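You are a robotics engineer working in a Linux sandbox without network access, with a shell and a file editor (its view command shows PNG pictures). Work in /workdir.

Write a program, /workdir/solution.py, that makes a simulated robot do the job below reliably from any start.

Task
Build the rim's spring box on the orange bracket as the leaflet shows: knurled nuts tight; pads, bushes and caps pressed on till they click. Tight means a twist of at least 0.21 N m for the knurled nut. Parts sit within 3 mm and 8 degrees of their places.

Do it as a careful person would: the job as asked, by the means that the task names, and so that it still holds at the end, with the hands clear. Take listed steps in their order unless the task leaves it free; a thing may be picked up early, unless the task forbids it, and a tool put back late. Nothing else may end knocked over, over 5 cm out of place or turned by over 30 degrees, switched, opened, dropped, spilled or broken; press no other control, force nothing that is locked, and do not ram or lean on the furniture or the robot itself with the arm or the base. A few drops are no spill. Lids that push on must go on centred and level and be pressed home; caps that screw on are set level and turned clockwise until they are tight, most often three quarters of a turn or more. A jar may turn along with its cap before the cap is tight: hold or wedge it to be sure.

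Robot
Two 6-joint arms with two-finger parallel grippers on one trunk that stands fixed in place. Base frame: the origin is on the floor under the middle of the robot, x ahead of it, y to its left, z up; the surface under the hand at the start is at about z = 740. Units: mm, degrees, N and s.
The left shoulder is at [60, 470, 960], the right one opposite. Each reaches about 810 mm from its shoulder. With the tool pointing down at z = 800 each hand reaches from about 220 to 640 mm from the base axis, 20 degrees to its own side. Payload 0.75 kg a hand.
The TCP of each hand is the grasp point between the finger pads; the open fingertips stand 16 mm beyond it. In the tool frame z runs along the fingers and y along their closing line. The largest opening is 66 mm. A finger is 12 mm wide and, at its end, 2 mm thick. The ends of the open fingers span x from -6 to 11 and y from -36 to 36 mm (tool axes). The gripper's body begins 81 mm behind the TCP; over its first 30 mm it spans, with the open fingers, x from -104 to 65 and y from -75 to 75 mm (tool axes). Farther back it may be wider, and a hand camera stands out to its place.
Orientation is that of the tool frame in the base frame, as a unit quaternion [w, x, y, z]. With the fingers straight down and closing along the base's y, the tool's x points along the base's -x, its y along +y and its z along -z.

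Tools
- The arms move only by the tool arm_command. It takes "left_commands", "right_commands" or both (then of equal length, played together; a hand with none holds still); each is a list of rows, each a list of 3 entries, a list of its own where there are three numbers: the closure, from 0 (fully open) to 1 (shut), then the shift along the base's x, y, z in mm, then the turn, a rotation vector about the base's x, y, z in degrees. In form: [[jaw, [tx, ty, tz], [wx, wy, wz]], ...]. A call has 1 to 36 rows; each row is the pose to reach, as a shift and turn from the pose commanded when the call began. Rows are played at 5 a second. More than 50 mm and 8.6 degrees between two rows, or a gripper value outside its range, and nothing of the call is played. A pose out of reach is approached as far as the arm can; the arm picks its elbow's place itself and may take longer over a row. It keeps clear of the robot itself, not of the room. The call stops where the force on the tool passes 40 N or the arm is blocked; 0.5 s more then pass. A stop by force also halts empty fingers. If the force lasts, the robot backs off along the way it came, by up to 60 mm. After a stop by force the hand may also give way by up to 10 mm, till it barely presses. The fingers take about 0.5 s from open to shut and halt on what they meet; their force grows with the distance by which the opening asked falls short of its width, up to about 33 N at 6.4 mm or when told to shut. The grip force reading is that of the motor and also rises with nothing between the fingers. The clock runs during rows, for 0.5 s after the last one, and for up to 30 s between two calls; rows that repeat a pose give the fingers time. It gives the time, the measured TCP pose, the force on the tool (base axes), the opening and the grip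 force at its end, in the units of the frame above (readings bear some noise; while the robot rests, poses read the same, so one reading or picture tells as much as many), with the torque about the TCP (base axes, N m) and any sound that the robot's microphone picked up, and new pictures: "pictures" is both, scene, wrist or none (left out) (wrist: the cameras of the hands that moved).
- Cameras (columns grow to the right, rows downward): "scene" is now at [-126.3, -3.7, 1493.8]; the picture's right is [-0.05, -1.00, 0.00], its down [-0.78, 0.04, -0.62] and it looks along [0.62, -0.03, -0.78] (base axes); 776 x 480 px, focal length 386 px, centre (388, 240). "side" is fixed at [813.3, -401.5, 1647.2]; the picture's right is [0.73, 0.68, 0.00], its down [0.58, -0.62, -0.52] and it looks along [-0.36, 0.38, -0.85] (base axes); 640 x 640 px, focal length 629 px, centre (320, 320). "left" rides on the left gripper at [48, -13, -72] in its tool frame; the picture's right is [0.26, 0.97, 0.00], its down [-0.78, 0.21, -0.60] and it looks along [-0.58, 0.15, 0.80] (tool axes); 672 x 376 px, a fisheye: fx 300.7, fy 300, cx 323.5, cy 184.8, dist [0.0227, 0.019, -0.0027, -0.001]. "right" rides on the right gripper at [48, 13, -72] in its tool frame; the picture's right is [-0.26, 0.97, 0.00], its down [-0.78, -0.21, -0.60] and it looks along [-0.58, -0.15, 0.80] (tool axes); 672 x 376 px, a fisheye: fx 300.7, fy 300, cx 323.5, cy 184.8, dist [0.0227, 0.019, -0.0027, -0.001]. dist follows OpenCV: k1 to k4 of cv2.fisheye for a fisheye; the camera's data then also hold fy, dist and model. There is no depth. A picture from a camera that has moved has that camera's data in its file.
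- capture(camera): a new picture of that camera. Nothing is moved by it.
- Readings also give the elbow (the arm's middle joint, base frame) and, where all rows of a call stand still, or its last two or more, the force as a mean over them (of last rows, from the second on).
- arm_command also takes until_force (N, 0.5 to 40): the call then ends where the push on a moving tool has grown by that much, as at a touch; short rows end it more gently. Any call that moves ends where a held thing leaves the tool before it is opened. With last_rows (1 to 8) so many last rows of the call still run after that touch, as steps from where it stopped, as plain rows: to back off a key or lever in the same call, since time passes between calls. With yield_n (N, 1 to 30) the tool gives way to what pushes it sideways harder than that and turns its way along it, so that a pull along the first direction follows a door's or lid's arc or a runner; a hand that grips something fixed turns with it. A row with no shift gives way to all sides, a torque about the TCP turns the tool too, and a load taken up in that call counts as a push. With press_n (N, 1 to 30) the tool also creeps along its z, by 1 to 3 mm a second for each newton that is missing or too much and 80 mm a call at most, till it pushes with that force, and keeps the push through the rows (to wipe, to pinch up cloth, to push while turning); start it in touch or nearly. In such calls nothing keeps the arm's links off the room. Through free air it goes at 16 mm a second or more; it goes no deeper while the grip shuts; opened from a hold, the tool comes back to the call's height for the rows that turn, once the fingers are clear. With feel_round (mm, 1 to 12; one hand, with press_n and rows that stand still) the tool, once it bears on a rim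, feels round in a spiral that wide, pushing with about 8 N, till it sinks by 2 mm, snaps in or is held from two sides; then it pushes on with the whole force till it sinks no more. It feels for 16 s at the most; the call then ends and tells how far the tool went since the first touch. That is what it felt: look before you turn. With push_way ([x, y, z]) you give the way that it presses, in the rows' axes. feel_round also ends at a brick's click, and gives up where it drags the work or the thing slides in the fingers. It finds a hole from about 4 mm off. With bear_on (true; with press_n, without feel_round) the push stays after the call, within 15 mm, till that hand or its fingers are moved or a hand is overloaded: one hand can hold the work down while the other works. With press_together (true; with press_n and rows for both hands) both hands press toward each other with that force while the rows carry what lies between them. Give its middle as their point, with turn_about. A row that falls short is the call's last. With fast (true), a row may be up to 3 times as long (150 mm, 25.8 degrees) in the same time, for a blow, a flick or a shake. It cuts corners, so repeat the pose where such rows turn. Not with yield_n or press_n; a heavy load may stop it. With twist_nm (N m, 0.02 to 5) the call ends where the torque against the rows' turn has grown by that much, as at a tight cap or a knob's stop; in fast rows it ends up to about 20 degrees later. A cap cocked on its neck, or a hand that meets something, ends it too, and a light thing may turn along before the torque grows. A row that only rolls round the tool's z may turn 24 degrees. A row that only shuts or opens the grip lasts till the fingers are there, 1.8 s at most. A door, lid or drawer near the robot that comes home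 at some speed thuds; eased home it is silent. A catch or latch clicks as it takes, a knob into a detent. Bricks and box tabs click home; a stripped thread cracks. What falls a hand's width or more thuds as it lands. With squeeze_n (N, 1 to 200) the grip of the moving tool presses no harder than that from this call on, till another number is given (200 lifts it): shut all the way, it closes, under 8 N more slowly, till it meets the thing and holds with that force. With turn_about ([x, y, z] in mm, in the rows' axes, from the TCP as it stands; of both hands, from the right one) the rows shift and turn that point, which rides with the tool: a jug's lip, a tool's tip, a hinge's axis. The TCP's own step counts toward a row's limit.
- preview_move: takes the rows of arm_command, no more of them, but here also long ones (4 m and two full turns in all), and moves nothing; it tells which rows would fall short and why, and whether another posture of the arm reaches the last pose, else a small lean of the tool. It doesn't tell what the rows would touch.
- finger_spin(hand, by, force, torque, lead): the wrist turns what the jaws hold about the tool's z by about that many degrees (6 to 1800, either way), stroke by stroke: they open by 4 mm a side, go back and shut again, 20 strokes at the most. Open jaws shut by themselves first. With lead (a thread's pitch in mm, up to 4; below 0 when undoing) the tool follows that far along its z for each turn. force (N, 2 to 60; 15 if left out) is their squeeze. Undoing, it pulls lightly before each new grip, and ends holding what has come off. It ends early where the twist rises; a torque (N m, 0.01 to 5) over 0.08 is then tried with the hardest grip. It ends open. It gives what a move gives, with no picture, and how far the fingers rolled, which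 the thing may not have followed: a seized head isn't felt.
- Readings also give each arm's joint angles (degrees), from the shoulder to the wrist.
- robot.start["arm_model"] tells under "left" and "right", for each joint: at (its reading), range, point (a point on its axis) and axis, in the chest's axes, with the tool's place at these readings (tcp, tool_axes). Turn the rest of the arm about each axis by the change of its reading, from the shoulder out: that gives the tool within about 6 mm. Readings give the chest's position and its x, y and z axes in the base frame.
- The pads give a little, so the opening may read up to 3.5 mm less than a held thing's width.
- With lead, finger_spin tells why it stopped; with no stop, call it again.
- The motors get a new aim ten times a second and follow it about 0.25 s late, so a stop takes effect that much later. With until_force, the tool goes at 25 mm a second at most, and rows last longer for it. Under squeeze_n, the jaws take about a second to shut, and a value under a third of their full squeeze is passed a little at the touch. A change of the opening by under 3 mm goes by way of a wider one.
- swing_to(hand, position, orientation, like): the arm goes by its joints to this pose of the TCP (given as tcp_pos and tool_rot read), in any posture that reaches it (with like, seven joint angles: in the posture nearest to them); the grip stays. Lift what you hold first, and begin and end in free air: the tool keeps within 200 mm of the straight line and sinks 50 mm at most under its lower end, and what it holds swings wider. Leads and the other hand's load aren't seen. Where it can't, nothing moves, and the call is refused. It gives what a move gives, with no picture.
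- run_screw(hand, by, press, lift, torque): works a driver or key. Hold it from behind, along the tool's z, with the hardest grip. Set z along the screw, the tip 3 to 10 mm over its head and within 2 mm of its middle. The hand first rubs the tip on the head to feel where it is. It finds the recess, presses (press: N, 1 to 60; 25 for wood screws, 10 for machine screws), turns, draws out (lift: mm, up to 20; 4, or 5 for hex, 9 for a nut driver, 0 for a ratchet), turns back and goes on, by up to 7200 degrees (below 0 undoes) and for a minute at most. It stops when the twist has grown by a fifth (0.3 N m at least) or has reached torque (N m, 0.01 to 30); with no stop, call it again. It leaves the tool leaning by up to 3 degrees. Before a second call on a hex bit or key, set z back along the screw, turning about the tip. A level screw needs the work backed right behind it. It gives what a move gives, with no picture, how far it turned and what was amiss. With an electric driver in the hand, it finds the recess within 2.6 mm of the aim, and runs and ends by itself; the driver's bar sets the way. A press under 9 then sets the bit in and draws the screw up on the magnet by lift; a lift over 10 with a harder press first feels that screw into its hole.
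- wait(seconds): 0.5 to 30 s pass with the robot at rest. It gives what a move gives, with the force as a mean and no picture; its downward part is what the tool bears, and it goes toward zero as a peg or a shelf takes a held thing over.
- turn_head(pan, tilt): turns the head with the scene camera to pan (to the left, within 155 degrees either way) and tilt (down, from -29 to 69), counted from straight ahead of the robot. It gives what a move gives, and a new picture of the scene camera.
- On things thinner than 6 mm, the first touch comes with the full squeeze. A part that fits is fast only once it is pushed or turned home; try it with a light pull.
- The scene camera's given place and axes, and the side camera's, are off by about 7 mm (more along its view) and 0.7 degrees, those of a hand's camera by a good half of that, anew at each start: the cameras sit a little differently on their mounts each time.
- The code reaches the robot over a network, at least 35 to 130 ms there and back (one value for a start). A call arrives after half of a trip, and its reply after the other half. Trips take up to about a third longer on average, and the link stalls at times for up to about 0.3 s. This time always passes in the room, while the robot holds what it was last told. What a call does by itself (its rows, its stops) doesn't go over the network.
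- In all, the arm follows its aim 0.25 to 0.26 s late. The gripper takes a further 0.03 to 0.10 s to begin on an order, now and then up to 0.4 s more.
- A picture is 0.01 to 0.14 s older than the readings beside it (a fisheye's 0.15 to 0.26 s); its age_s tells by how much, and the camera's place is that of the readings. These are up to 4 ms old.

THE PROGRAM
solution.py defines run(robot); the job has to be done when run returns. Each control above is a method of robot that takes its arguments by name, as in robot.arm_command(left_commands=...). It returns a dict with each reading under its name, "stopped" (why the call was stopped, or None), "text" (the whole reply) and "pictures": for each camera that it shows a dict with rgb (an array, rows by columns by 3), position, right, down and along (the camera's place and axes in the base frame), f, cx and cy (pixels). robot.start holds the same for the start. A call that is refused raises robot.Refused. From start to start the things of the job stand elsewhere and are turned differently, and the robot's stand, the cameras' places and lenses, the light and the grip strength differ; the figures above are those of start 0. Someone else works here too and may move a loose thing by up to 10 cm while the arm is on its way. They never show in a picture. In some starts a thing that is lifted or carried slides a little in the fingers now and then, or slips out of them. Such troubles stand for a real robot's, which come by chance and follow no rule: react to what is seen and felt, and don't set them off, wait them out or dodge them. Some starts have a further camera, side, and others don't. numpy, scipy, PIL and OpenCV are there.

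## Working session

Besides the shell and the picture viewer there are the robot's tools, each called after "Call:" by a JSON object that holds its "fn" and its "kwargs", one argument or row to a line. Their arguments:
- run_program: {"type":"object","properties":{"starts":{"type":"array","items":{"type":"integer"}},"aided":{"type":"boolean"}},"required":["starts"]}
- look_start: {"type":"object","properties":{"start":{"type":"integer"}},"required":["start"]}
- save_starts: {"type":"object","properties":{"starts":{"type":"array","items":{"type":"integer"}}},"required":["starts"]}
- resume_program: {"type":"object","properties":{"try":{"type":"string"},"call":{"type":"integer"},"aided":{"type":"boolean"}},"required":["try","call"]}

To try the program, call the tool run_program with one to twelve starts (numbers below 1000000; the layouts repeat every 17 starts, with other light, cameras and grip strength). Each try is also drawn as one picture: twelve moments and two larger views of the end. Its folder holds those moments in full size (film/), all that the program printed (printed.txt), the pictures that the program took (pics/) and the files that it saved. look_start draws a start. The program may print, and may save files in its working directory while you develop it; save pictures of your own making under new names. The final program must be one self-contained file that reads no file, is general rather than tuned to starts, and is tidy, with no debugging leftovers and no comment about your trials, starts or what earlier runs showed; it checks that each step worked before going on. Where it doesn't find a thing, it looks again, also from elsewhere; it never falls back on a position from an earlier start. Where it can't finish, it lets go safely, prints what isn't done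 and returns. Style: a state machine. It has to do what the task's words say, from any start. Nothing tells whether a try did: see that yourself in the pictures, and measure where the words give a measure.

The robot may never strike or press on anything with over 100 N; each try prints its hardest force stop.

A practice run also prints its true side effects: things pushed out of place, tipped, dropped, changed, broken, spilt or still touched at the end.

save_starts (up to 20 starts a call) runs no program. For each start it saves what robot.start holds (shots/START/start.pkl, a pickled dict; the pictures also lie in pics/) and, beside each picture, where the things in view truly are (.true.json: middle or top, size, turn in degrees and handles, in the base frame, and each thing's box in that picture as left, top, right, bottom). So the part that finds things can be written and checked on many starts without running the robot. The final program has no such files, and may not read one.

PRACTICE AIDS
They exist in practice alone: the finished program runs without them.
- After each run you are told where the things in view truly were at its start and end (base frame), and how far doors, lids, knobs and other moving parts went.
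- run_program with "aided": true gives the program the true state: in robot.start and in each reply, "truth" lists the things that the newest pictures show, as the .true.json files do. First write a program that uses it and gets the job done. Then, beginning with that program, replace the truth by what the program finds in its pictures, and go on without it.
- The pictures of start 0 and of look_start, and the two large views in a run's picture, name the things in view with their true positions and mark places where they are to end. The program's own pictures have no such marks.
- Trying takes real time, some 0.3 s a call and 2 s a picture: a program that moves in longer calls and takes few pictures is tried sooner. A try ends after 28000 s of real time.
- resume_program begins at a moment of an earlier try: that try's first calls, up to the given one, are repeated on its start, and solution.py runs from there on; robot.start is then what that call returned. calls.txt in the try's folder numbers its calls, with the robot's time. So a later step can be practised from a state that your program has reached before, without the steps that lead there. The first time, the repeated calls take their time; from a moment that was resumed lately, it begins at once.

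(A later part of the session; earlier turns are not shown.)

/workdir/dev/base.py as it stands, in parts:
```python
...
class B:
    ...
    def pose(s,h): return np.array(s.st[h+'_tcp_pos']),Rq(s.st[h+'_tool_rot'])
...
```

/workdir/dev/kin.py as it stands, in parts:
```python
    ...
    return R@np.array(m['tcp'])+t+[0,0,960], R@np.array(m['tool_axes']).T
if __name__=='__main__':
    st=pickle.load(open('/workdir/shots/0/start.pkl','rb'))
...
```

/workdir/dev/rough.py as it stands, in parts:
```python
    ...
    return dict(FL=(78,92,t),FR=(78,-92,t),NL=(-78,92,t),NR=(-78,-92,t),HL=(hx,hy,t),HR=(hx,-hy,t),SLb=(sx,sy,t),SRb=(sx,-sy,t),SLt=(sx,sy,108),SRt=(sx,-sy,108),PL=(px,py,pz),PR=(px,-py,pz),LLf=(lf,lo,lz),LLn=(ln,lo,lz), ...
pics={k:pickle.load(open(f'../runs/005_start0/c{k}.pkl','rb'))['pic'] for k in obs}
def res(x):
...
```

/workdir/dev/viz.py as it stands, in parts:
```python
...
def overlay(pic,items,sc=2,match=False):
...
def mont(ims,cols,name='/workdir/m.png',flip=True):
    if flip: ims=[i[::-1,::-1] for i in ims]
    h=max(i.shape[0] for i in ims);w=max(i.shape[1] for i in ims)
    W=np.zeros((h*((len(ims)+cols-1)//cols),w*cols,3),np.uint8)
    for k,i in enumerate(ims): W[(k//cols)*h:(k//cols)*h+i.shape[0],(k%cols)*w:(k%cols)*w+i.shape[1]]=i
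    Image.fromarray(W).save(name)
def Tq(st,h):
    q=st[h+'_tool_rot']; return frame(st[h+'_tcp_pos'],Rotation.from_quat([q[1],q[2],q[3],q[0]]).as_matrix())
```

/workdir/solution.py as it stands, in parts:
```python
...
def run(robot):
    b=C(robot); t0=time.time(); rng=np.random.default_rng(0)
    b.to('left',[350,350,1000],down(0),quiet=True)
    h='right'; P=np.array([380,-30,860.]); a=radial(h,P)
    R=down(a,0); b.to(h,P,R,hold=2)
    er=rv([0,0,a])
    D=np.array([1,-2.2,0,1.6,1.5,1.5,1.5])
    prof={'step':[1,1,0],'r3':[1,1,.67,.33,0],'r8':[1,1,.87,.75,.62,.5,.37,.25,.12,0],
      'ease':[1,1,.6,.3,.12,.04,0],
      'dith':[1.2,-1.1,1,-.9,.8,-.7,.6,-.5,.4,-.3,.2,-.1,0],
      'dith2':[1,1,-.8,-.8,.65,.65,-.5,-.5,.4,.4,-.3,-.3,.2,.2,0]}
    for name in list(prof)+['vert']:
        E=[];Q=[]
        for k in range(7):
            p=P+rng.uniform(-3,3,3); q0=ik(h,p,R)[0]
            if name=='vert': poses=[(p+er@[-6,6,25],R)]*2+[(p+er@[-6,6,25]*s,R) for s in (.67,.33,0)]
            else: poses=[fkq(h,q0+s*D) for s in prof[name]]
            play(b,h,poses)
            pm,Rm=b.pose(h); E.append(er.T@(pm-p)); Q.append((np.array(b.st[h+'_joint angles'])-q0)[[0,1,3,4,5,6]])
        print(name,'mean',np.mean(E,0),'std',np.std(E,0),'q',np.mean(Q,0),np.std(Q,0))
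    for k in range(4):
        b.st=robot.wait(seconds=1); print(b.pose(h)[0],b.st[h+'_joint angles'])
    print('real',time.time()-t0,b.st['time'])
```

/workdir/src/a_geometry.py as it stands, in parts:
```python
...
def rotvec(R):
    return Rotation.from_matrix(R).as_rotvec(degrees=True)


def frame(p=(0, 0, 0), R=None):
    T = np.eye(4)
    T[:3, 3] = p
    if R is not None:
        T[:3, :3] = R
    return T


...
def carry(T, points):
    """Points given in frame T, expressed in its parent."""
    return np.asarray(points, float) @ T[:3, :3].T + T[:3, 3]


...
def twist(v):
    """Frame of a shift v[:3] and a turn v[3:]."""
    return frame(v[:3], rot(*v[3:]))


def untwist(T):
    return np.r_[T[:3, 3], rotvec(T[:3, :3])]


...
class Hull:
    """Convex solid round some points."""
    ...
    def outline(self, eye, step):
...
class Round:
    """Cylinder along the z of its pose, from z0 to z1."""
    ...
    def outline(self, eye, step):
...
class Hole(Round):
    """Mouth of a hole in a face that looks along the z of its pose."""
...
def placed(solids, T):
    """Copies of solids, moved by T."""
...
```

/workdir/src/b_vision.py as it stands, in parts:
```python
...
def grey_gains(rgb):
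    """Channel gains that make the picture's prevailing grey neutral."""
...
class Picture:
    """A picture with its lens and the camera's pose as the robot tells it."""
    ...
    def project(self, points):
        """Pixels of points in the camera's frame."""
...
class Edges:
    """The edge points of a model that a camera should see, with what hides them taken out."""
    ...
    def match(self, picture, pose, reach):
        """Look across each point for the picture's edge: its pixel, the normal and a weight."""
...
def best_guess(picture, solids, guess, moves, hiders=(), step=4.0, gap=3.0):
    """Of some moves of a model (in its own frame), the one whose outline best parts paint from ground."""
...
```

View /workdir/m.png

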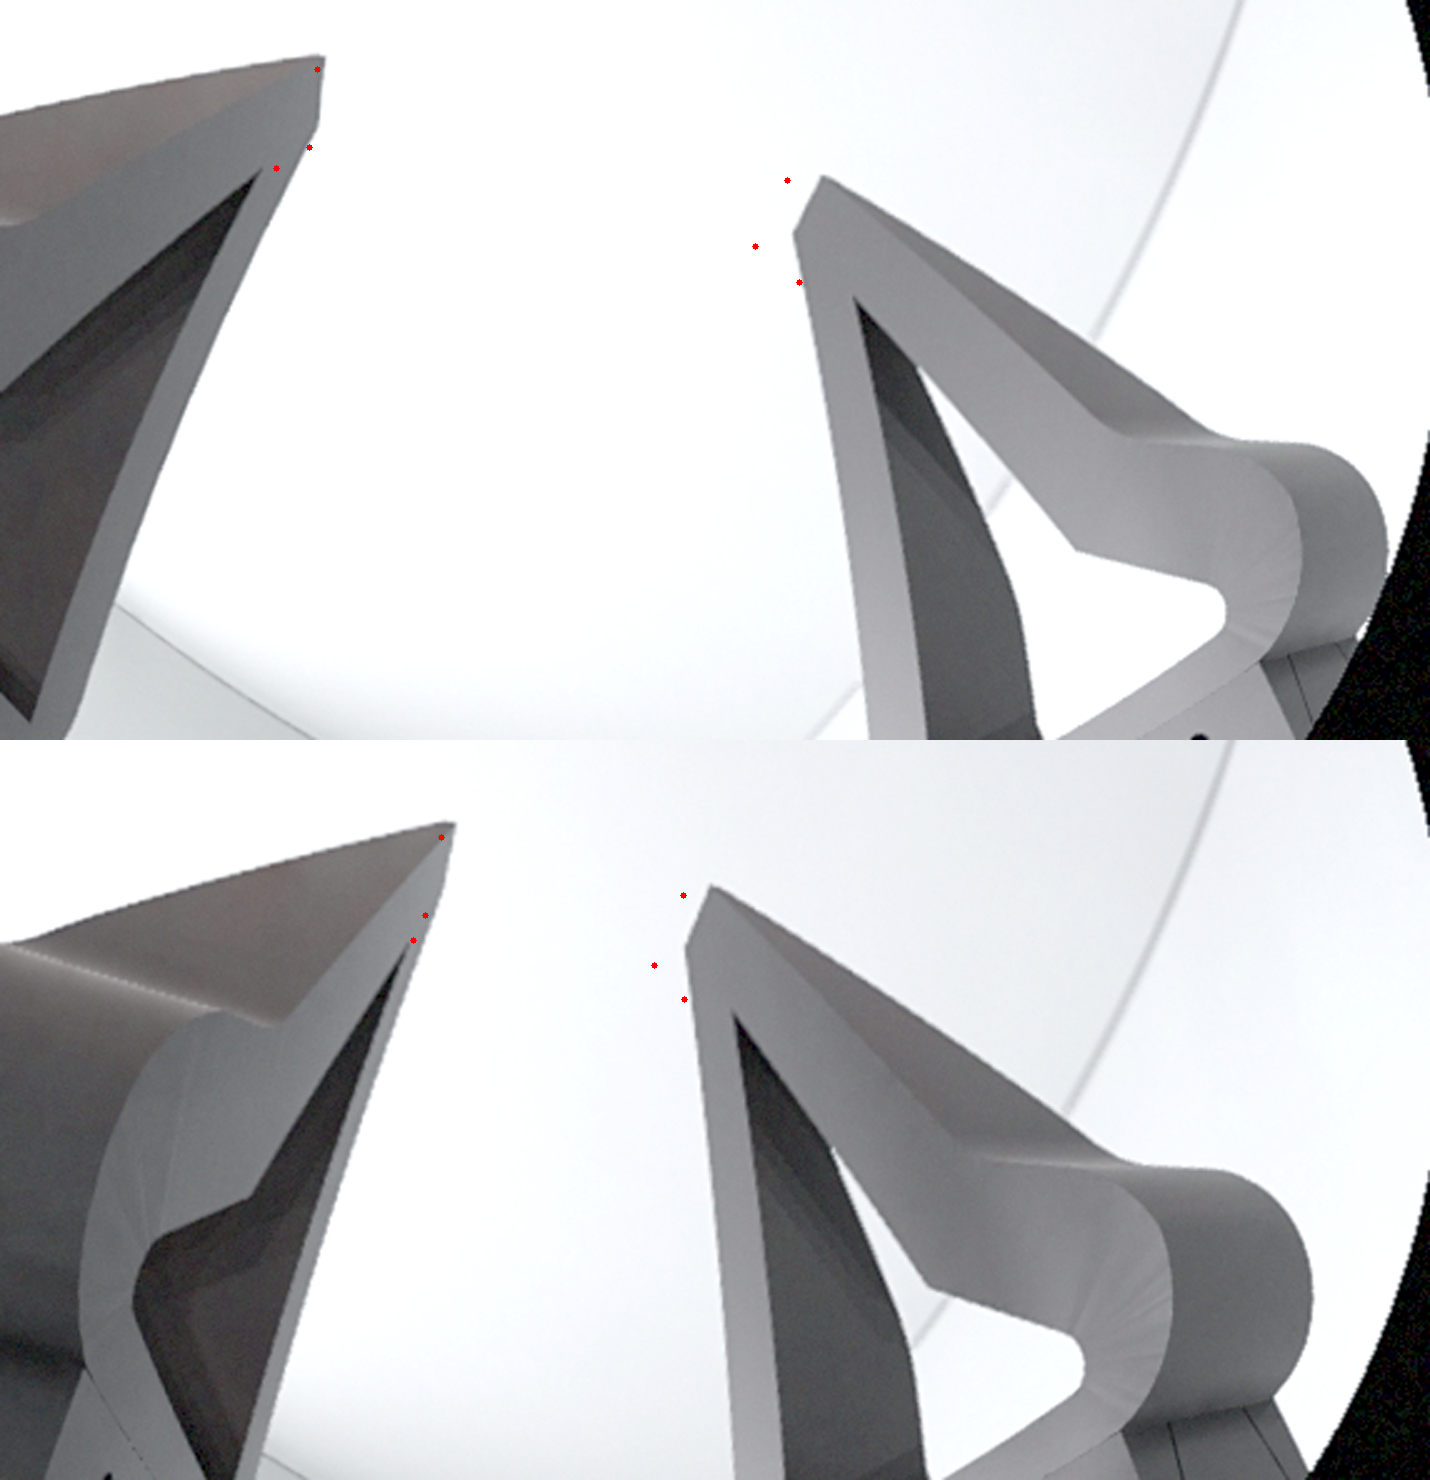

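```bash
cd /workdir/dev; cat > fing1.py <<'E'
from viz import *
from scipy.optimize import least_squares
d=pickle.load(open(f'../runs/007_start0/f_left_0.pkl','rb')); p=Picture(d['pic'],np.ones(3)); C=inv(Tq(d['st'],'left'))@p.told
O=[(33.1,1,0,dict(A=(823,176),B=(793,234),C=(853,296),D=(1077,550),E=(1110,430),F=(1215,433),G=(1262,660),H=(1355,636))),
(16.6,1,740,dict(A=(711,885),B=(685,946),C=(732,1012),D=(929,1287),E=(955,1150),F=(1120,1158),G=(1122,1432),H=(1274,1398))),
(33.1,-1,0,dict(A=(324,57),B=(318,128),C=(261,170),E=(20,222))),
(16.6,-1,740,dict(A=(455,823),B=(445,885),C=(406,948),D=(250,1196),E=(275,1027),F=(0,942),G=(83,1362)))]
N='ABCDEFGH'
def res(x):
    G=x[:24].reshape(8,3); Cc=C@twist(np.r_[x[24:27],0,0,0]); out=[]
    for g,s,oy,o in O:
        for n,(u,v) in o.items():
            P=G[N.index(n)]; q=p.project(carry(inv(Cc),[P[0],s*(g+P[1]),P[2]]))
            out+=list(q-((np.array([u,v-oy])+.5)/2.5-.5+[100,80]))
    return np.r_[out,x[24:27]*.05,G[:5,1]*0.3]
x0=np.r_[np.array([[6,0,16],[-6,0,16],[0,0,0],[0,0,-30],[15,0,-20],[15,20,-20],[15,0,-50],[15,20,-50]]).ravel(),0,0,0]
s=least_squares(res,x0.astype(float)); print(s.x[:24].reshape(8,3),s.x[24:],np.sqrt(np.mean(s.fun**2))); print(C@twist(np.r_[s.x[24:27],0,0,0]))
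E
python3 fing1.py; cd ..; python3 -c "
from PIL import Image
a=Image.open('runs/007_start0/film/01_'+[f for f in __import__('os').listdir('runs/007_start0/film') if f.startswith('01')][0][3:]); print(a.size)
b=Image.open('runs/006_start0/c.png').crop((230,200,480,450)).resize((750,750),Image.LANCZOS)
c=Image.open('runs/005_start0/c25.png').crop((150,130,400,380)).resize((750,750),Image.LANCZOS)
import numpy as np
W=np.hstack([np.array(b),np.array(c)]); Image.fromarray(((W/255.)**.6*255).astype('uint8')).save('m.png')"
```

```text
[[ 10.69  -0.18  10.26]
 [  1.53  -0.56   9.7 ]
 [  4.12   1.58  -7.43]
 [ 13.09   5.44 -48.79]
 [ 20.53   5.69 -42.5 ]
 [ 20.85  24.63 -41.05]
 [ 21.91   7.27 -64.11]
 [ 20.76  28.06 -63.68]] [-1.69 -0.36 -0.27] 0.8554214071759323
[[  0.26  -0.78  -0.58  48.25]
 [  0.97   0.2    0.15 -13.63]
 [ -0.    -0.6    0.8  -73.55]
 [  0.     0.     0.     1.  ]]
(640, 400)
```

View /workdir/m.png

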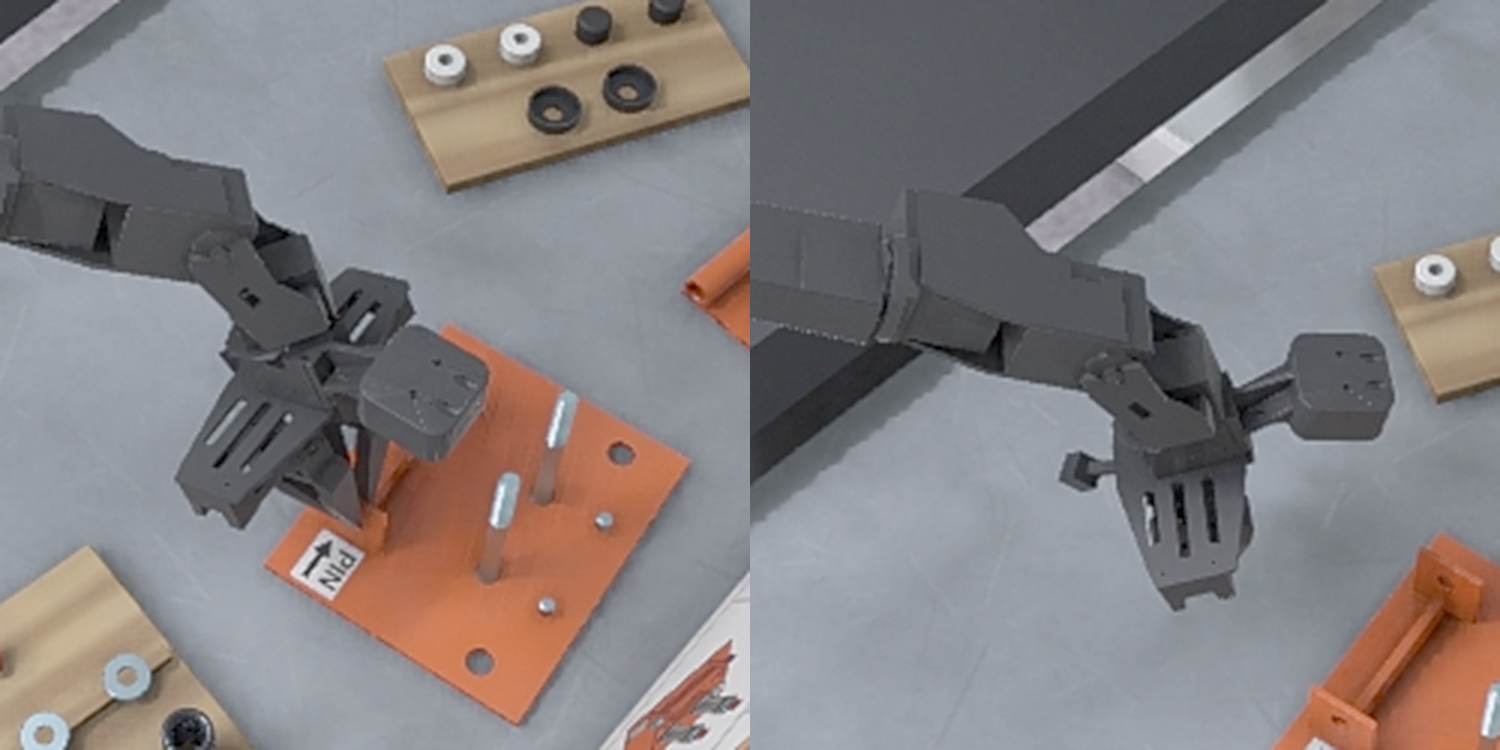

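```bash
cd /workdir/dev; cat > bundle.py <<'E'
from viz import *
from scipy.optimize import least_squares
def resample_residual(build,g,pic,pose,match):
    pass
def dist_to_outline(pic,solids,pose,targets,normals,tang_pts):
    pass
def adjust(build,g0,gs,shots,iters=(10,6,4,3,3),verbose=True):
    """shots: list of dict(pic,guess,slack,key,hiders,arg). build(g,arg)->solids. Geometry derivatives by nearest outline point."""
    names=list(g0); g=np.array([g0[n] for n in names],float); gi=g.copy(); gsig=np.array([gs.get(n,gs['*']) for n in names],float)
    keys=sorted({s['key'] for s in shots}); V={k:np.zeros(6) for k in keys}
    from scipy.spatial import cKDTree
    for reach in iters:
        rows=[]
        for s in shots:
            pic=s['pic']; pose=s['guess']@twist(V[s['key']]); B=lambda g:build(dict(zip(names,g)),s.get('arg'))
            e=Edges(pic,B(g),pose,s.get('hiders',()),1.5)
            if len(e.points)<8: continue
            t,n,w=e.match(pic,pose,reach); px=pic.project(carry(pose,e.points))
            r=((px-t)*n).sum(1)
            Jp=np.transpose([((pic.project(carry(s['guess']@twist(V[s['key']]+.01*u),e.points))-px)*n).sum(1)/.01 for u in np.eye(6)])
            Jg=np.zeros((len(r),len(g))); eye=inv(pose)[:3,3]
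            def allpts(g):
                R=[]
                for so in B(g):
                    o=so.outline(carry(inv(so.pose),eye),0.5); R.append(np.c_[carry(so.pose,o[:,:3]),o[:,3:6]@so.pose[:3,:3].T])
                return np.vstack(R)
            def near(A):
                tr=cKDTree(np.c_[A[:,:3],np.abs(A[:,3:])*3]); i=tr.query(np.c_[e.points,np.abs(e.tangents)*3])[1]
                d=A[i,:3]-e.points; d-=A[i,3:]*(d*A[i,3:]).sum(1)[:,None]
                return ((pic.project(carry(pose,e.points+d))-px)*n).sum(1)
            r0=near(allpts(g))
            for k in range(len(g)):
                if gsig[k]<1e-2: continue
                gg=g.copy(); gg[k]+=.2; Jg[:,k]=(near(allpts(gg))-r0)/.2
            rows.append((s,r,w,Jp,Jg))
        N=len(g)+6*len(keys); dx=np.zeros(N)
        pr=np.r_[gsig,np.concatenate([[s for s in shots if s['key']==k][0]['slack'] for k in keys])]; pr=np.maximum(pr,1e-3)
        x=np.r_[g-gi,np.concatenate([V[k] for k in keys])]
        for width in (reach,reach/2,reach/3,reach/4):
            H=np.diag(pr**-2.); b=x/pr**2; st=[]
            for s,r,w,Jp,Jg in rows:
                J=np.zeros((len(r),N)); J[:,:len(g)]=Jg; o=len(g)+6*keys.index(s['key']); J[:,o:o+6]=Jp
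                m=r+J@dx; tw=.5*w/(1+(m/max(width,.7))**2)**2
                H+=J.T@(tw[:,None]*J); b+=J.T@(tw*r); st.append((np.sqrt((tw*m*m).sum()/tw.sum()),((abs(m)<1.5)&(w>.04)).mean()))
            dx=-np.linalg.solve(H,b)
        g+=dx[:len(g)]
        for i,k in enumerate(keys): V[k]+=dx[len(g)+6*i:][:6]
        if verbose: print(reach,'rms,share',np.mean(st,0))
    sd=np.sqrt(np.diag(np.linalg.inv(H)))[:len(g)]
    print(', '.join(f'{n}={v:.2f}({s:.2f})' for n,v,s in zip(names,g,sd)))
    return dict(zip(names,g)),V
E
cat > fing2.py <<'E'
from bundle import *
def build(g,gap):
    S=[]
    for s in (1,-1):
        def P(x,d,z): return (x,s*(gap/2+g['y0']+g['toe']*(g['zt']-z)/50+d),z)
        zt=g['zt']
        S.append(Hull('finger',[P(g['xa'],0,zt),P(g['xb'],0,zt),P(g['xa'],g['th'],zt),P(g['xb'],g['th'],zt),P(g['xe'],0,-38),P(g['xe'],g['yf'],-38),P(g['xg'],0,-38),P(g['xg'],g['yf'],-38)]))
    return S
def base(gap):
    return [Hull('finger',[(x,s*(gap/2+y),z) for x in (-12,19) for y,z in ((5,-36),(30,-36),(42,-48),(42,-75),(9,-75))]) for s in (1,-1)]
shots=[]
for h in ('left','right'):
    for j in (0,.25,.5,.7,.85):
        d=pickle.load(open(f'../runs/007_start0/f_{h}_{j}.pkl','rb')); p=Picture(d['pic'],np.ones(3))
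        st=pickle.load(open('../shots/0/start.pkl','rb')); C=inv(Tq(st,h))@Picture(st['pictures'][h],np.ones(3)).told
        gap=66*(1-j)
        shots.append(dict(pic=p,guess=inv(C),slack=[3,3,3,.4,.4,.4],key=f'0{h}',arg=gap,hiders=placed(base(gap),inv(C))))
    for s in range(1,17):
        st=pickle.load(open(f'../shots/{s}/start.pkl','rb')); p=Picture(st['pictures'][h],np.ones(3)); C=inv(Tq(st,h))@p.told
        if s<4: print(h,C[:3,3],C[:3,2])
        shots.append(dict(pic=p,guess=inv(C),slack=[3,3,3,.4,.4,.4],key=f'{s}{h}',arg=66,hiders=placed(base(66),inv(C))))
g0=dict(y0=0,toe=5.5,zt=13,xa=8,xb=-1,th=1.5,xe=17.5,yf=19,xg=-10)
mv=[twist([x,y,z,0,0,0]) for x in range(-10,11,2) for y in range(-8,9,2) for z in range(-10,11,2)]
pre={}
for s in shots:
    if s['key'] not in pre: pre[s['key']]=best_guess(s['pic'],build(g0,s['arg']),s['guess'],mv,s['hiders'])[0]
    s['told']=s['guess']; s['guess']=pre[s['key']]; s['slack']=[5,5,5,.4,.4,.4]
    s['hiders']=placed(base(s['arg']),s['guess'])
g,V=adjust(build,g0,{'*':3},shots,iters=(8,6,4,3,3,3))
D={s['key']:untwist(inv(s['told'])@s['guess']@twist(V[s['key']])) for s in shots}
A=np.array(list(D.values())); print(A.mean(0),A.std(0)); print(D['0left'],D['0right'])
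mont([overlay(s['pic'],[(build(g,s['arg']),s['guess']@twist(V[s['key']]),s['hiders'])],1) for s in (shots[0],shots[3],shots[8],shots[24],shots[30],shots[33])],2)
E
python3 fing2.py
```

```text
left [ 49.02 -13.61 -72.73] [-0.58  0.15  0.8 ]
left [ 48.4  -11.67 -72.54] [-0.58  0.15  0.8 ]
left [ 48.73 -13.87 -72.71] [-0.58  0.15  0.8 ]
right [ 48.73  12.23 -72.26] [-0.58 -0.15  0.8 ]
right [ 48.35  13.57 -72.41] [-0.57 -0.15  0.8 ]
right [ 48.38  11.92 -72.27] [-0.58 -0.15  0.8 ]
8 rms,share [0.25 0.76]
6 rms,share [0.17 0.9 ]
4 rms,share [0.15 0.9 ]
3 rms,share [0.14 0.9 ]
3 rms,share [0.14 0.9 ]
3 rms,share [0.14 0.9 ]
y0=0.11(0.06), toe=4.99(0.12), zt=10.16(0.56), xa=9.26(0.75), xb=-0.69(0.75), th=1.73(0.17), xe=18.85(0.76), yf=18.03(0.33), xg=-18.04(0.78)
[-0.    0.04  5.87  0.06  0.   -0.06] [3.4  2.34 4.02 0.15 0.16 0.22]
[ 1.76  2.12  2.3   0.14 -0.02 -0.25] [ 0.85  1.07  3.65 -0.37 -0.07 -0.1 ]
```

View /workdir/m.png

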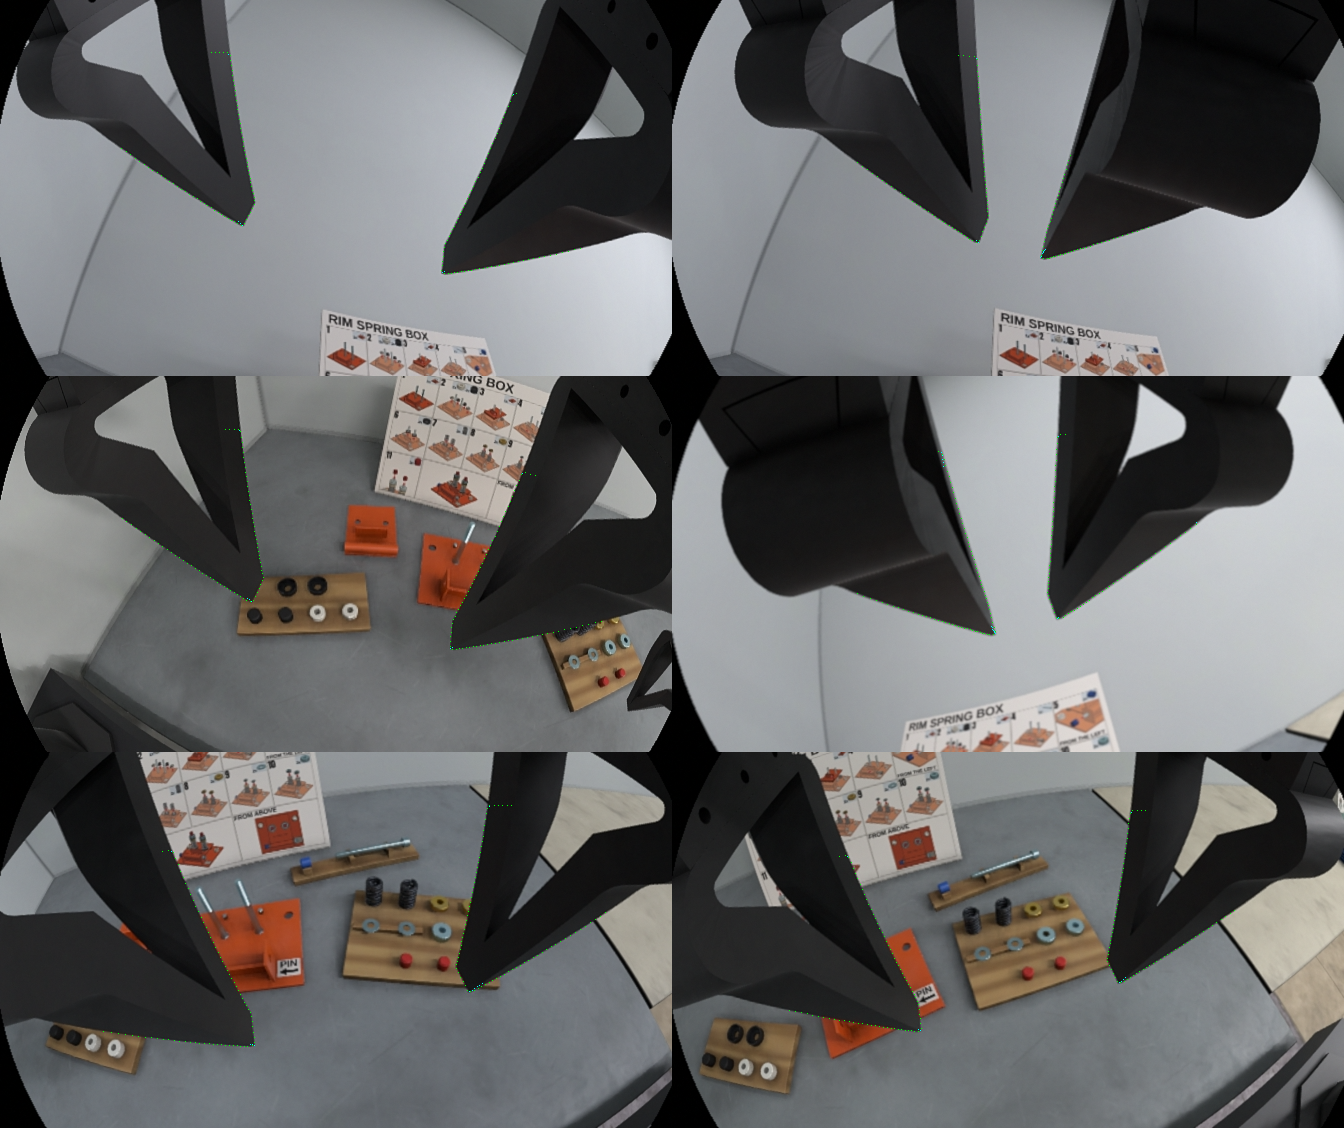

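```bash
cd /workdir/dev; cat > geo1.py <<'E'
from bundle import *
def fingers(gap):
    S=[]
    for s in (1,-1):
        P=lambda x,d,z:(x,s*(gap/2+.1+.1*(16-z)+d),z)
        S.append(Hull('finger',[P(x,d,16) for x in (-.7,9.3) for d in (0,1.7)]+[P(x,d,-32) for x in (-18,18.8) for d in (0,18)]))
        S.append(Hull('finger',[P(x,d,z) for x in (-20,20) for d,z in ((0,-32),(26,-32),(38,-44),(38,-70),(0,-70))]))
    return S
st0=pickle.load(open('../shots/0/start.pkl','rb'))
CAL={}
for h,v in (('left',[1.76,2.12,2.3-5.87,.14,0,-.25]),('right',[.85,1.07,3.65-5.87,-.37,-.07,-.1])):
    CAL[h]=inv(inv(Tq(st0,h))@Picture(st0['pictures'][h],np.ones(3)).told)@twist(v)  # tool in camera
G={h:grey_gains(st0['pictures'][h]['rgb']) for h in CAL}
def shot(k,obj,build,g0,pre=None):
    d=pickle.load(open(f'../runs/005_start0/c{k}.pkl','rb')); h='left' if k<13 else 'right'
    p=Picture(d['pic'],G[h]); hid=placed(fingers(66),CAL[h])
    e={'left':[-2.6,-9,-3,3.4,-2.5,-2.8],'right':[-5,5,-1.5,-1.5,-.6,-.4]}[h]
    cam=frame(p.told[:3,3]+e[:3],rot(*e[3:])@p.told[:3,:3]); guess=inv(cam)@obj
    mv=[twist([x,y,0,0,0,a]) for x in range(-16,17,2) for y in range(-16,17,2) for a in (-3,0,3)]
    guess,sc=best_guess(p,build(g0,None),guess,mv,hid)
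    return dict(pic=p,guess=guess,slack=[8,8,8,2,2,2],key=k,hiders=hid,h=h,obj=obj)
def report(shots,V,build,g,n=4):
    for s in shots:
        s['pose']=s['guess']@twist(V[s['key']]); cam=s['obj']@inv(s['pose']); told=s['pic'].told
        d=pickle.load(open(f"../runs/005_start0/c{s['key']}.pkl",'rb')); Tr=Tq(d['st'],s['h']); Tt=cam@CAL[s['h']]
        print(s['key'],s['h'],'tcp err',Tt[:3,3]-Tr[:3,3],'rot',rotvec(Tt[:3,:3]@Tr[:3,:3].T),'tool',rotvec(Tr[:3,:3].T@Tt[:3,:3]),d['st'][s['h']+'_joint angles'])
    mont([overlay(s['pic'],[(build(g,None),s['pose'],s['hiders'])],1.4) for s in shots[:n]],2)
AY=frame(R=rot(x=-90))
def bracket(g,a):
    S=[box('orange',(-78,78),(-92,92),(0,g['t'])),box('orange',(g['r0'],g['r1']),(-g['li'],g['li']),(g['t'],g['rz']))]
    for s in (1,-1):
        S+=[box('orange',(g['ln'],g['lf']),(s*g['li'],s*g['lo']),(g['t'],g['lz'])),
            Hole('orange',g['hr'],g['t'],frame((g['hx'],s*g['hy'],0))),
            Round('steel',g['sr'],g['t']+2,g['sz'],frame((g['sx'],s*g['sy'],0))),
            Round('steel',g['pr'],g['t'],g['pz'],frame((g['px'],s*g['py'],0))),
            Hole('orange',g['ar'],g['lo'],frame((g['ax'],0,g['az']),rot(x=-90*s))),
            Hole('orange',g['ar'],-g['li'],frame((g['ax'],0,g['az']),rot(x=-90*s)))]
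    return S
gb=dict(t=5,r0=-54,r1=-48,li=49,lo=53,rz=18,ln=-70,lf=-33,lz=49,hr=7,hx=45,hy=74,sr=5,sz=108,sx=20,sy=28,pr=3.5,pz=13,px=57,py=30,ar=5.5,ax=-51,az=33)
if __name__=='__main__':
    B=frame((587,13,740),rot(z=8))
    shots=[shot(k,B,bracket,gb) for k in (7,8,20,22,9,10,11,19,21,6,3,2)]
    g,V=adjust(bracket,gb,{'*':3},shots,iters=(12,8,5,4,3,3))
    report(shots,V,bracket,g)
E
python3 geo1.py
```

```text
12 rms,share [0.58 0.39]
8 rms,share [0.41 0.42]
5 rms,share [0.26 0.41]
4 rms,share [0.27 0.71]
3 rms,share [ nan 0.67]
3 rms,share [ nan 0.67]
t=4.04(0.22), r0=-53.45(0.17), r1=-47.52(0.17), li=50.17(0.15), lo=53.83(0.13), rz=20.04(0.31), ln=-69.96(0.12), lf=-30.42(0.14), lz=47.11(0.26), hr=7.17(0.21), hx=45.03(0.33), hy=74.23(0.27), sr=4.76(0.05), sz=107.01(0.31), sx=22.13(0.16), sy=28.05(0.09), pr=3.34(0.17), pz=11.59(0.34), px=58.25(0.24), py=30.14(0.17), ar=5.67(0.22), ax=-50.25(0.33), az=31.45(0.41)
7 left tcp err [-1.39 -4.12 -0.89] rot [ 2.57 -2.42 -2.95] tool [-2.36 -0.07  3.95] [40.7, 42.7, 0.0, 62.0, 1.2, 56.1, -1.2]
8 left tcp err [-3.54 -6.84 -1.33] rot [ 2.79 -2.2  -3.18] tool [-1.11  0.05  4.63] [37.3, 43.8, 0.0, 74.1, 2.4, 27.5, -2.8]
20 right tcp err [-3.47  3.22 -2.42] rot [-1.18 -0.22  0.58] tool [ 0.29  0.87 -0.97] [36.1, 46.4, 0.0, 69.3, 27.7, 29.9, -39.5]
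22 right tcp err [ 0.68  2.48 -0.65] rot [-1.06 -0.59  0.1 ] tool [ 1.15  0.13 -0.36] [45.8, 47.9, 0.0, 63.8, -2.3, 55.5, 11.6]
9 left tcp err [-4.25 -5.66 -4.75] rot [ 2.89 -2.15 -2.96] tool [-0.66  1.54  4.35] [30.0, 54.7, 0.0, 53.9, 31.3, 40.9, -49.1]
10 left tcp err [-3.04 -7.23 -1.47] rot [ 2.74 -2.3  -2.88] tool [-1.06 -0.02  4.47] [38.0, 48.6, 0.0, 60.3, 2.2, 33.4, -2.3]
11 left tcp err [-0.34 -4.62 -1.99] rot [ 2.3  -2.12 -3.57] tool [-1.79  0.51  4.36] [38.9, 43.3, 0.0, 75.2, 7.0, 43.7, -16.3]
19 right tcp err [-0.9   2.84 -0.87] rot [-1.22 -0.35  0.26] tool [ 0.92  0.46 -0.78] [36.2, 41.1, 0.0, 69.3, 2.1, 41.2, -1.8]
21 right tcp err [-3.5   2.83 -3.23] rot [-1.06 -0.03  0.24] tool [ 0.15  0.97 -0.46] [29.6, 56.9, 0.0, 49.5, 40.1, 43.9, -59.7]
6 left tcp err [ 1.94 -4.39  2.15] rot [ 3.59 -0.82 -2.81] tool [-2.55  0.94  3.75] [26.2, 42.1, 0.0, 62.3, 1.4, 57.9, -1.1]
3 left tcp err [ 1.9  -0.95 -2.55] rot [ 2.25 -1.55 -2.79] tool [-2.73 -0.43  2.76] [24.6, 45.6, 0.0, 57.9, 0.7, 77.2, -0.4]
2 left tcp err [ 0.49 -5.15  4.35] rot [ 3.24 -2.55 -2.67] tool [-1.34 -3.9   2.67] [27.0, 28.8, 0.0, 99.0, -0.2, 52.1, 59.6]/workdir/dev/bundle.py:44: RuntimeWarning: invalid value encountered in scalar divide
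  H+=J.T@(tw[:,None]*J); b+=J.T@(tw*r); st.append((np.sqrt((tw*m*m).sum()/tw.sum()),((abs(m)<1.5)&(w>.04)).mean()))
```

View /workdir/m.png

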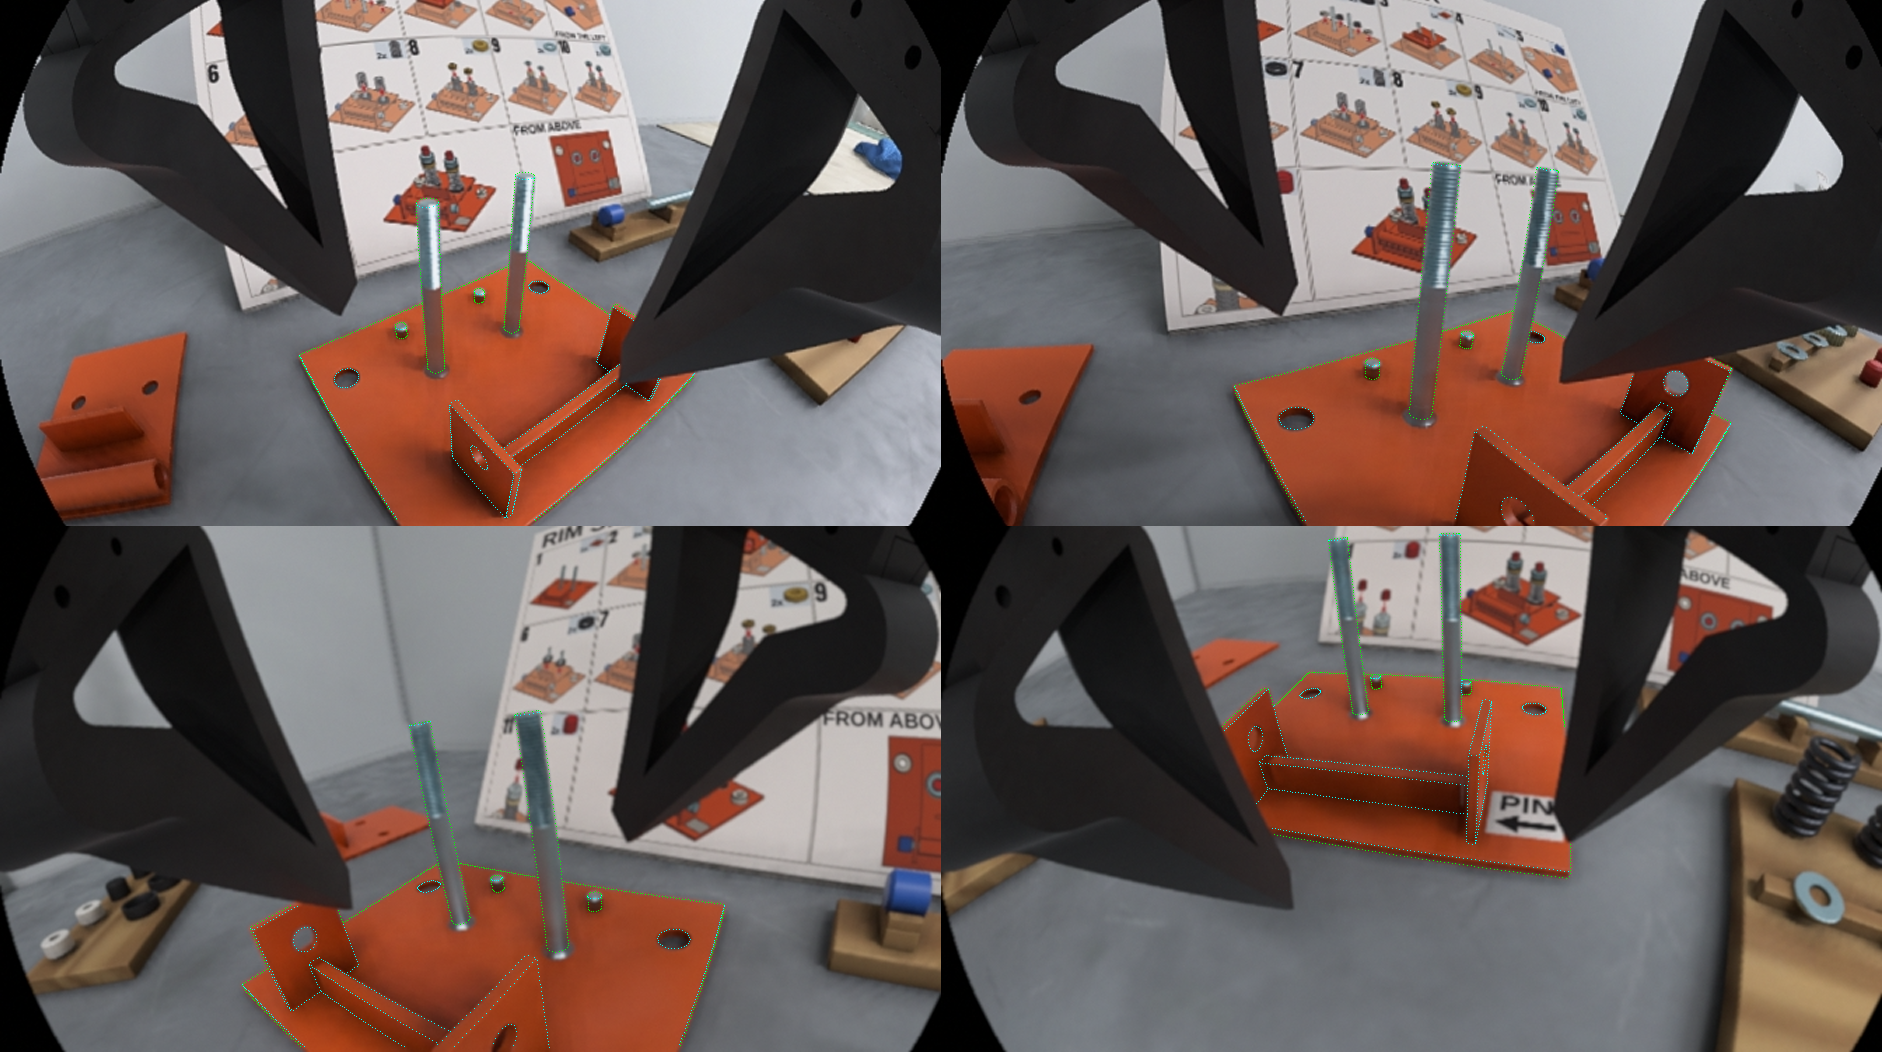

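```bash
cd /workdir/dev; cat > geo2.py <<'E'
from geo1 import *
import sys
def rocker(g,a):
    S=[box('orange',(g['x0'],g['x1']),(-g['w'],g['w']),(0,g['t'])),box('orange',(g['f0'],g['f1']),(-g['fw'],g['fw']),(g['t'],g['fz'])),
       Round('orange',g['tr'],-g['tw'],g['tw'],frame((g['ax'],0,g['az']),rot(x=-90)))]
    for s in (1,-1): S+=[Hole('orange',g['hr'],g['t'],frame((g['hx'],s*g['hy'],0))),Hole('orange',g['br'],g['tw'],frame((g['ax'],0,g['az']),rot(x=-90*s)))]
    return S
gr=dict(x0=-63,x1=65,w=46,t=4,f0=-15,f1=-11,fw=30,fz=28,tr=10,tw=48,ax=-55,az=11.5,hr=6.5,hx=17,hy=28,br=5.7)
def ltray(g,a):
    S=[box('wood',(g['x0'],g['x1']),(g['y0'],g['y1']),(0,12))]
    for y in (25,-25):
        F=frame((26,y,12)); S+=[Round('black',g['cr'],0,g['ch'],F),Hole('black',g['ci'],g['ch'],F),Hole('black',g['cb'],g['cf'],F)]
        F=frame((g['row'],50+y,12)); S+=[Round('black',g['pr'],0,g['ph'],F)]
        F=frame((g['row'],-50+y,12)); S+=[Round('white',g['br'],g['b0'],g['bh'],F),Hole('white',g['bb'],g['bh'],F)]
    return S
gl=dict(x0=-52,x1=52,y0=-102,y1=102,cr=16,ch=10,ci=13.5,cb=6,cf=3,pr=11,ph=16,br=12,b0=4,bh=14,bb=4.5,row=-26)
def rtray(g,a):
    S=[box('wood',(g['x0'],g['x1']),(g['y0'],g['y1']),(0,12)),box('wood',(-g['rw'],g['rw']),(g['r0'],g['r1']),(12,20))]
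    for y in (25,-25):
        F=frame((g['row1'],50+y,12)); S+=[Round('black',g['sr'],0,g['sh'],F)]
        F=frame((g['row1'],-50+y,12)); S+=[Round('brass',g['kr'],g['k0'],g['kh'],F),Hole('brass',g['kb'],g['kh'],F),Round('brass',g['ks'],0,g['k0'],F)]
        F=frame((0,50+y,20)); S+=[Round('steel',g['wr'],0,2,F),Hole('steel',g['wb'],2,F)]
        F=frame((0,-50+y,12)); S+=[Round('steel',g['nr'],0,g['nh'],F),Hole('steel',g['nb'],g['nh'],F)]
        F=frame((g['row3'],y,12)); S+=[Round('red',g['tr'],0,g['th'],F)]
    return S
gt=dict(x0=-78,x1=78,y0=-102,y1=102,rw=4,r0=5,r1=95,row1=53,row3=-52,sr=13,sh=44,kr=14,k0=6,kh=13,kb=5.5,ks=8,wr=12,wb=5.5,nr=14,nh=12,nb=4.7,tr=8,th=15)
def rack(g,a):
    A=frame((0,0,g['z']),rot(x=-90))
    return [box('wood',(g['x0'],g['x1']),(g['y0'],g['y1']),(0,g['t'])),Round('steel',g['pr'],g['h1'],g['tip'],A),Round('steel',g['hr'],g['h0'],g['h1'],A),
      Round('blue',g['cr'],g['c0'],g['c1'],A),Hole('blue',g['cb'],-g['c0'],frame((0,0,g['z']),rot(x=90)))]
gk=dict(x0=-18,x1=18,y0=-72,y1=140,t=12,z=30,pr=5,hr=9,h0=-68,h1=-58,tip=68,cr=9,c0=111.5,c1=128.5,cb=5)
jobs=dict(rocker=(rocker,gr,frame((647,245,740),rot(z=-5)),(5,4,1,6,3,7,0)),ltray=(ltray,gl,frame((459.5-26*.891,267.5+26*.454,740),rot(z=-27)),(1,2,0)),
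  rtray=(rtray,gt,frame((510.3,-262.5,740),rot(z=-9)),(14,15,13,16)),rack=(rack,gk,frame((671,-267,740),rot(z=.4)),(17,18,14,15,13,19)))
ims=[]
for n in sys.argv[1:]:
    f,g0,T,ks=jobs[n]
    shots=[shot(k,T,f,g0) for k in ks]
    g,V=adjust(f,g0,{'*':3},shots,iters=(12,8,5,4,3,3),verbose=False)
    for s in shots[:2]: ims.append(overlay(s['pic'],[(f(g,None),s['guess']@twist(V[s['key']]),s['hiders'])],1.3))
mont(ims,2)
E
python3 geo2.py rocker ltray rtray rack
```

```text
x0=-63.42(1.20), x1=68.39(1.62), w=49.03(0.54), t=4.75(0.37), f0=-19.85(1.16), f1=-15.82(1.18), fw=30.36(0.37), fz=28.34(0.47), tr=9.14(0.17), tw=49.10(0.56), ax=-53.92(1.18), az=11.84(0.40), hr=5.83(0.28), hx=19.33(1.30), hy=28.55(0.42), br=6.14(0.86)
x0=-51.94(0.18), x1=51.44(0.20), y0=-103.79(0.37), y1=103.66(0.29), cr=16.04(0.07), ch=9.24(0.33), ci=14.32(0.11), cb=6.00(3.00), cf=3.00(3.00), pr=10.95(0.06), ph=13.61(0.33), br=11.89(0.10), b0=12.10(0.75), bh=12.76(0.53), bb=5.09(0.79), row=-25.98(0.13)
x0=-76.18(0.17), x1=77.20(0.29), y0=-104.06(0.29), y1=103.90(0.19), rw=4.49(0.15), r0=2.25(0.38), r1=99.35(0.42), row1=53.77(0.19), row3=-51.80(0.18), sr=12.24(0.07), sh=40.48(0.31), kr=13.00(0.23), k0=8.93(0.78), kh=11.77(0.42), kb=5.20(0.25), ks=6.98(0.60), wr=11.63(0.07), wb=5.14(0.49), nr=13.53(0.10), nh=10.80(0.38), nb=5.33(0.38), tr=7.86(0.10), th=12.73(0.51)
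x0=-20.48(0.62), x1=19.28(0.92), y0=-73.22(1.73), y1=145.58(1.49), t=10.74(0.25), z=28.93(0.70), pr=4.85(0.10), hr=8.88(0.23), h0=-68.91(1.64), h1=-57.63(1.49), tip=66.73(1.22), cr=8.62(0.17), c0=110.75(1.32), c1=126.22(1.41), cb=5.58(0.57)
```

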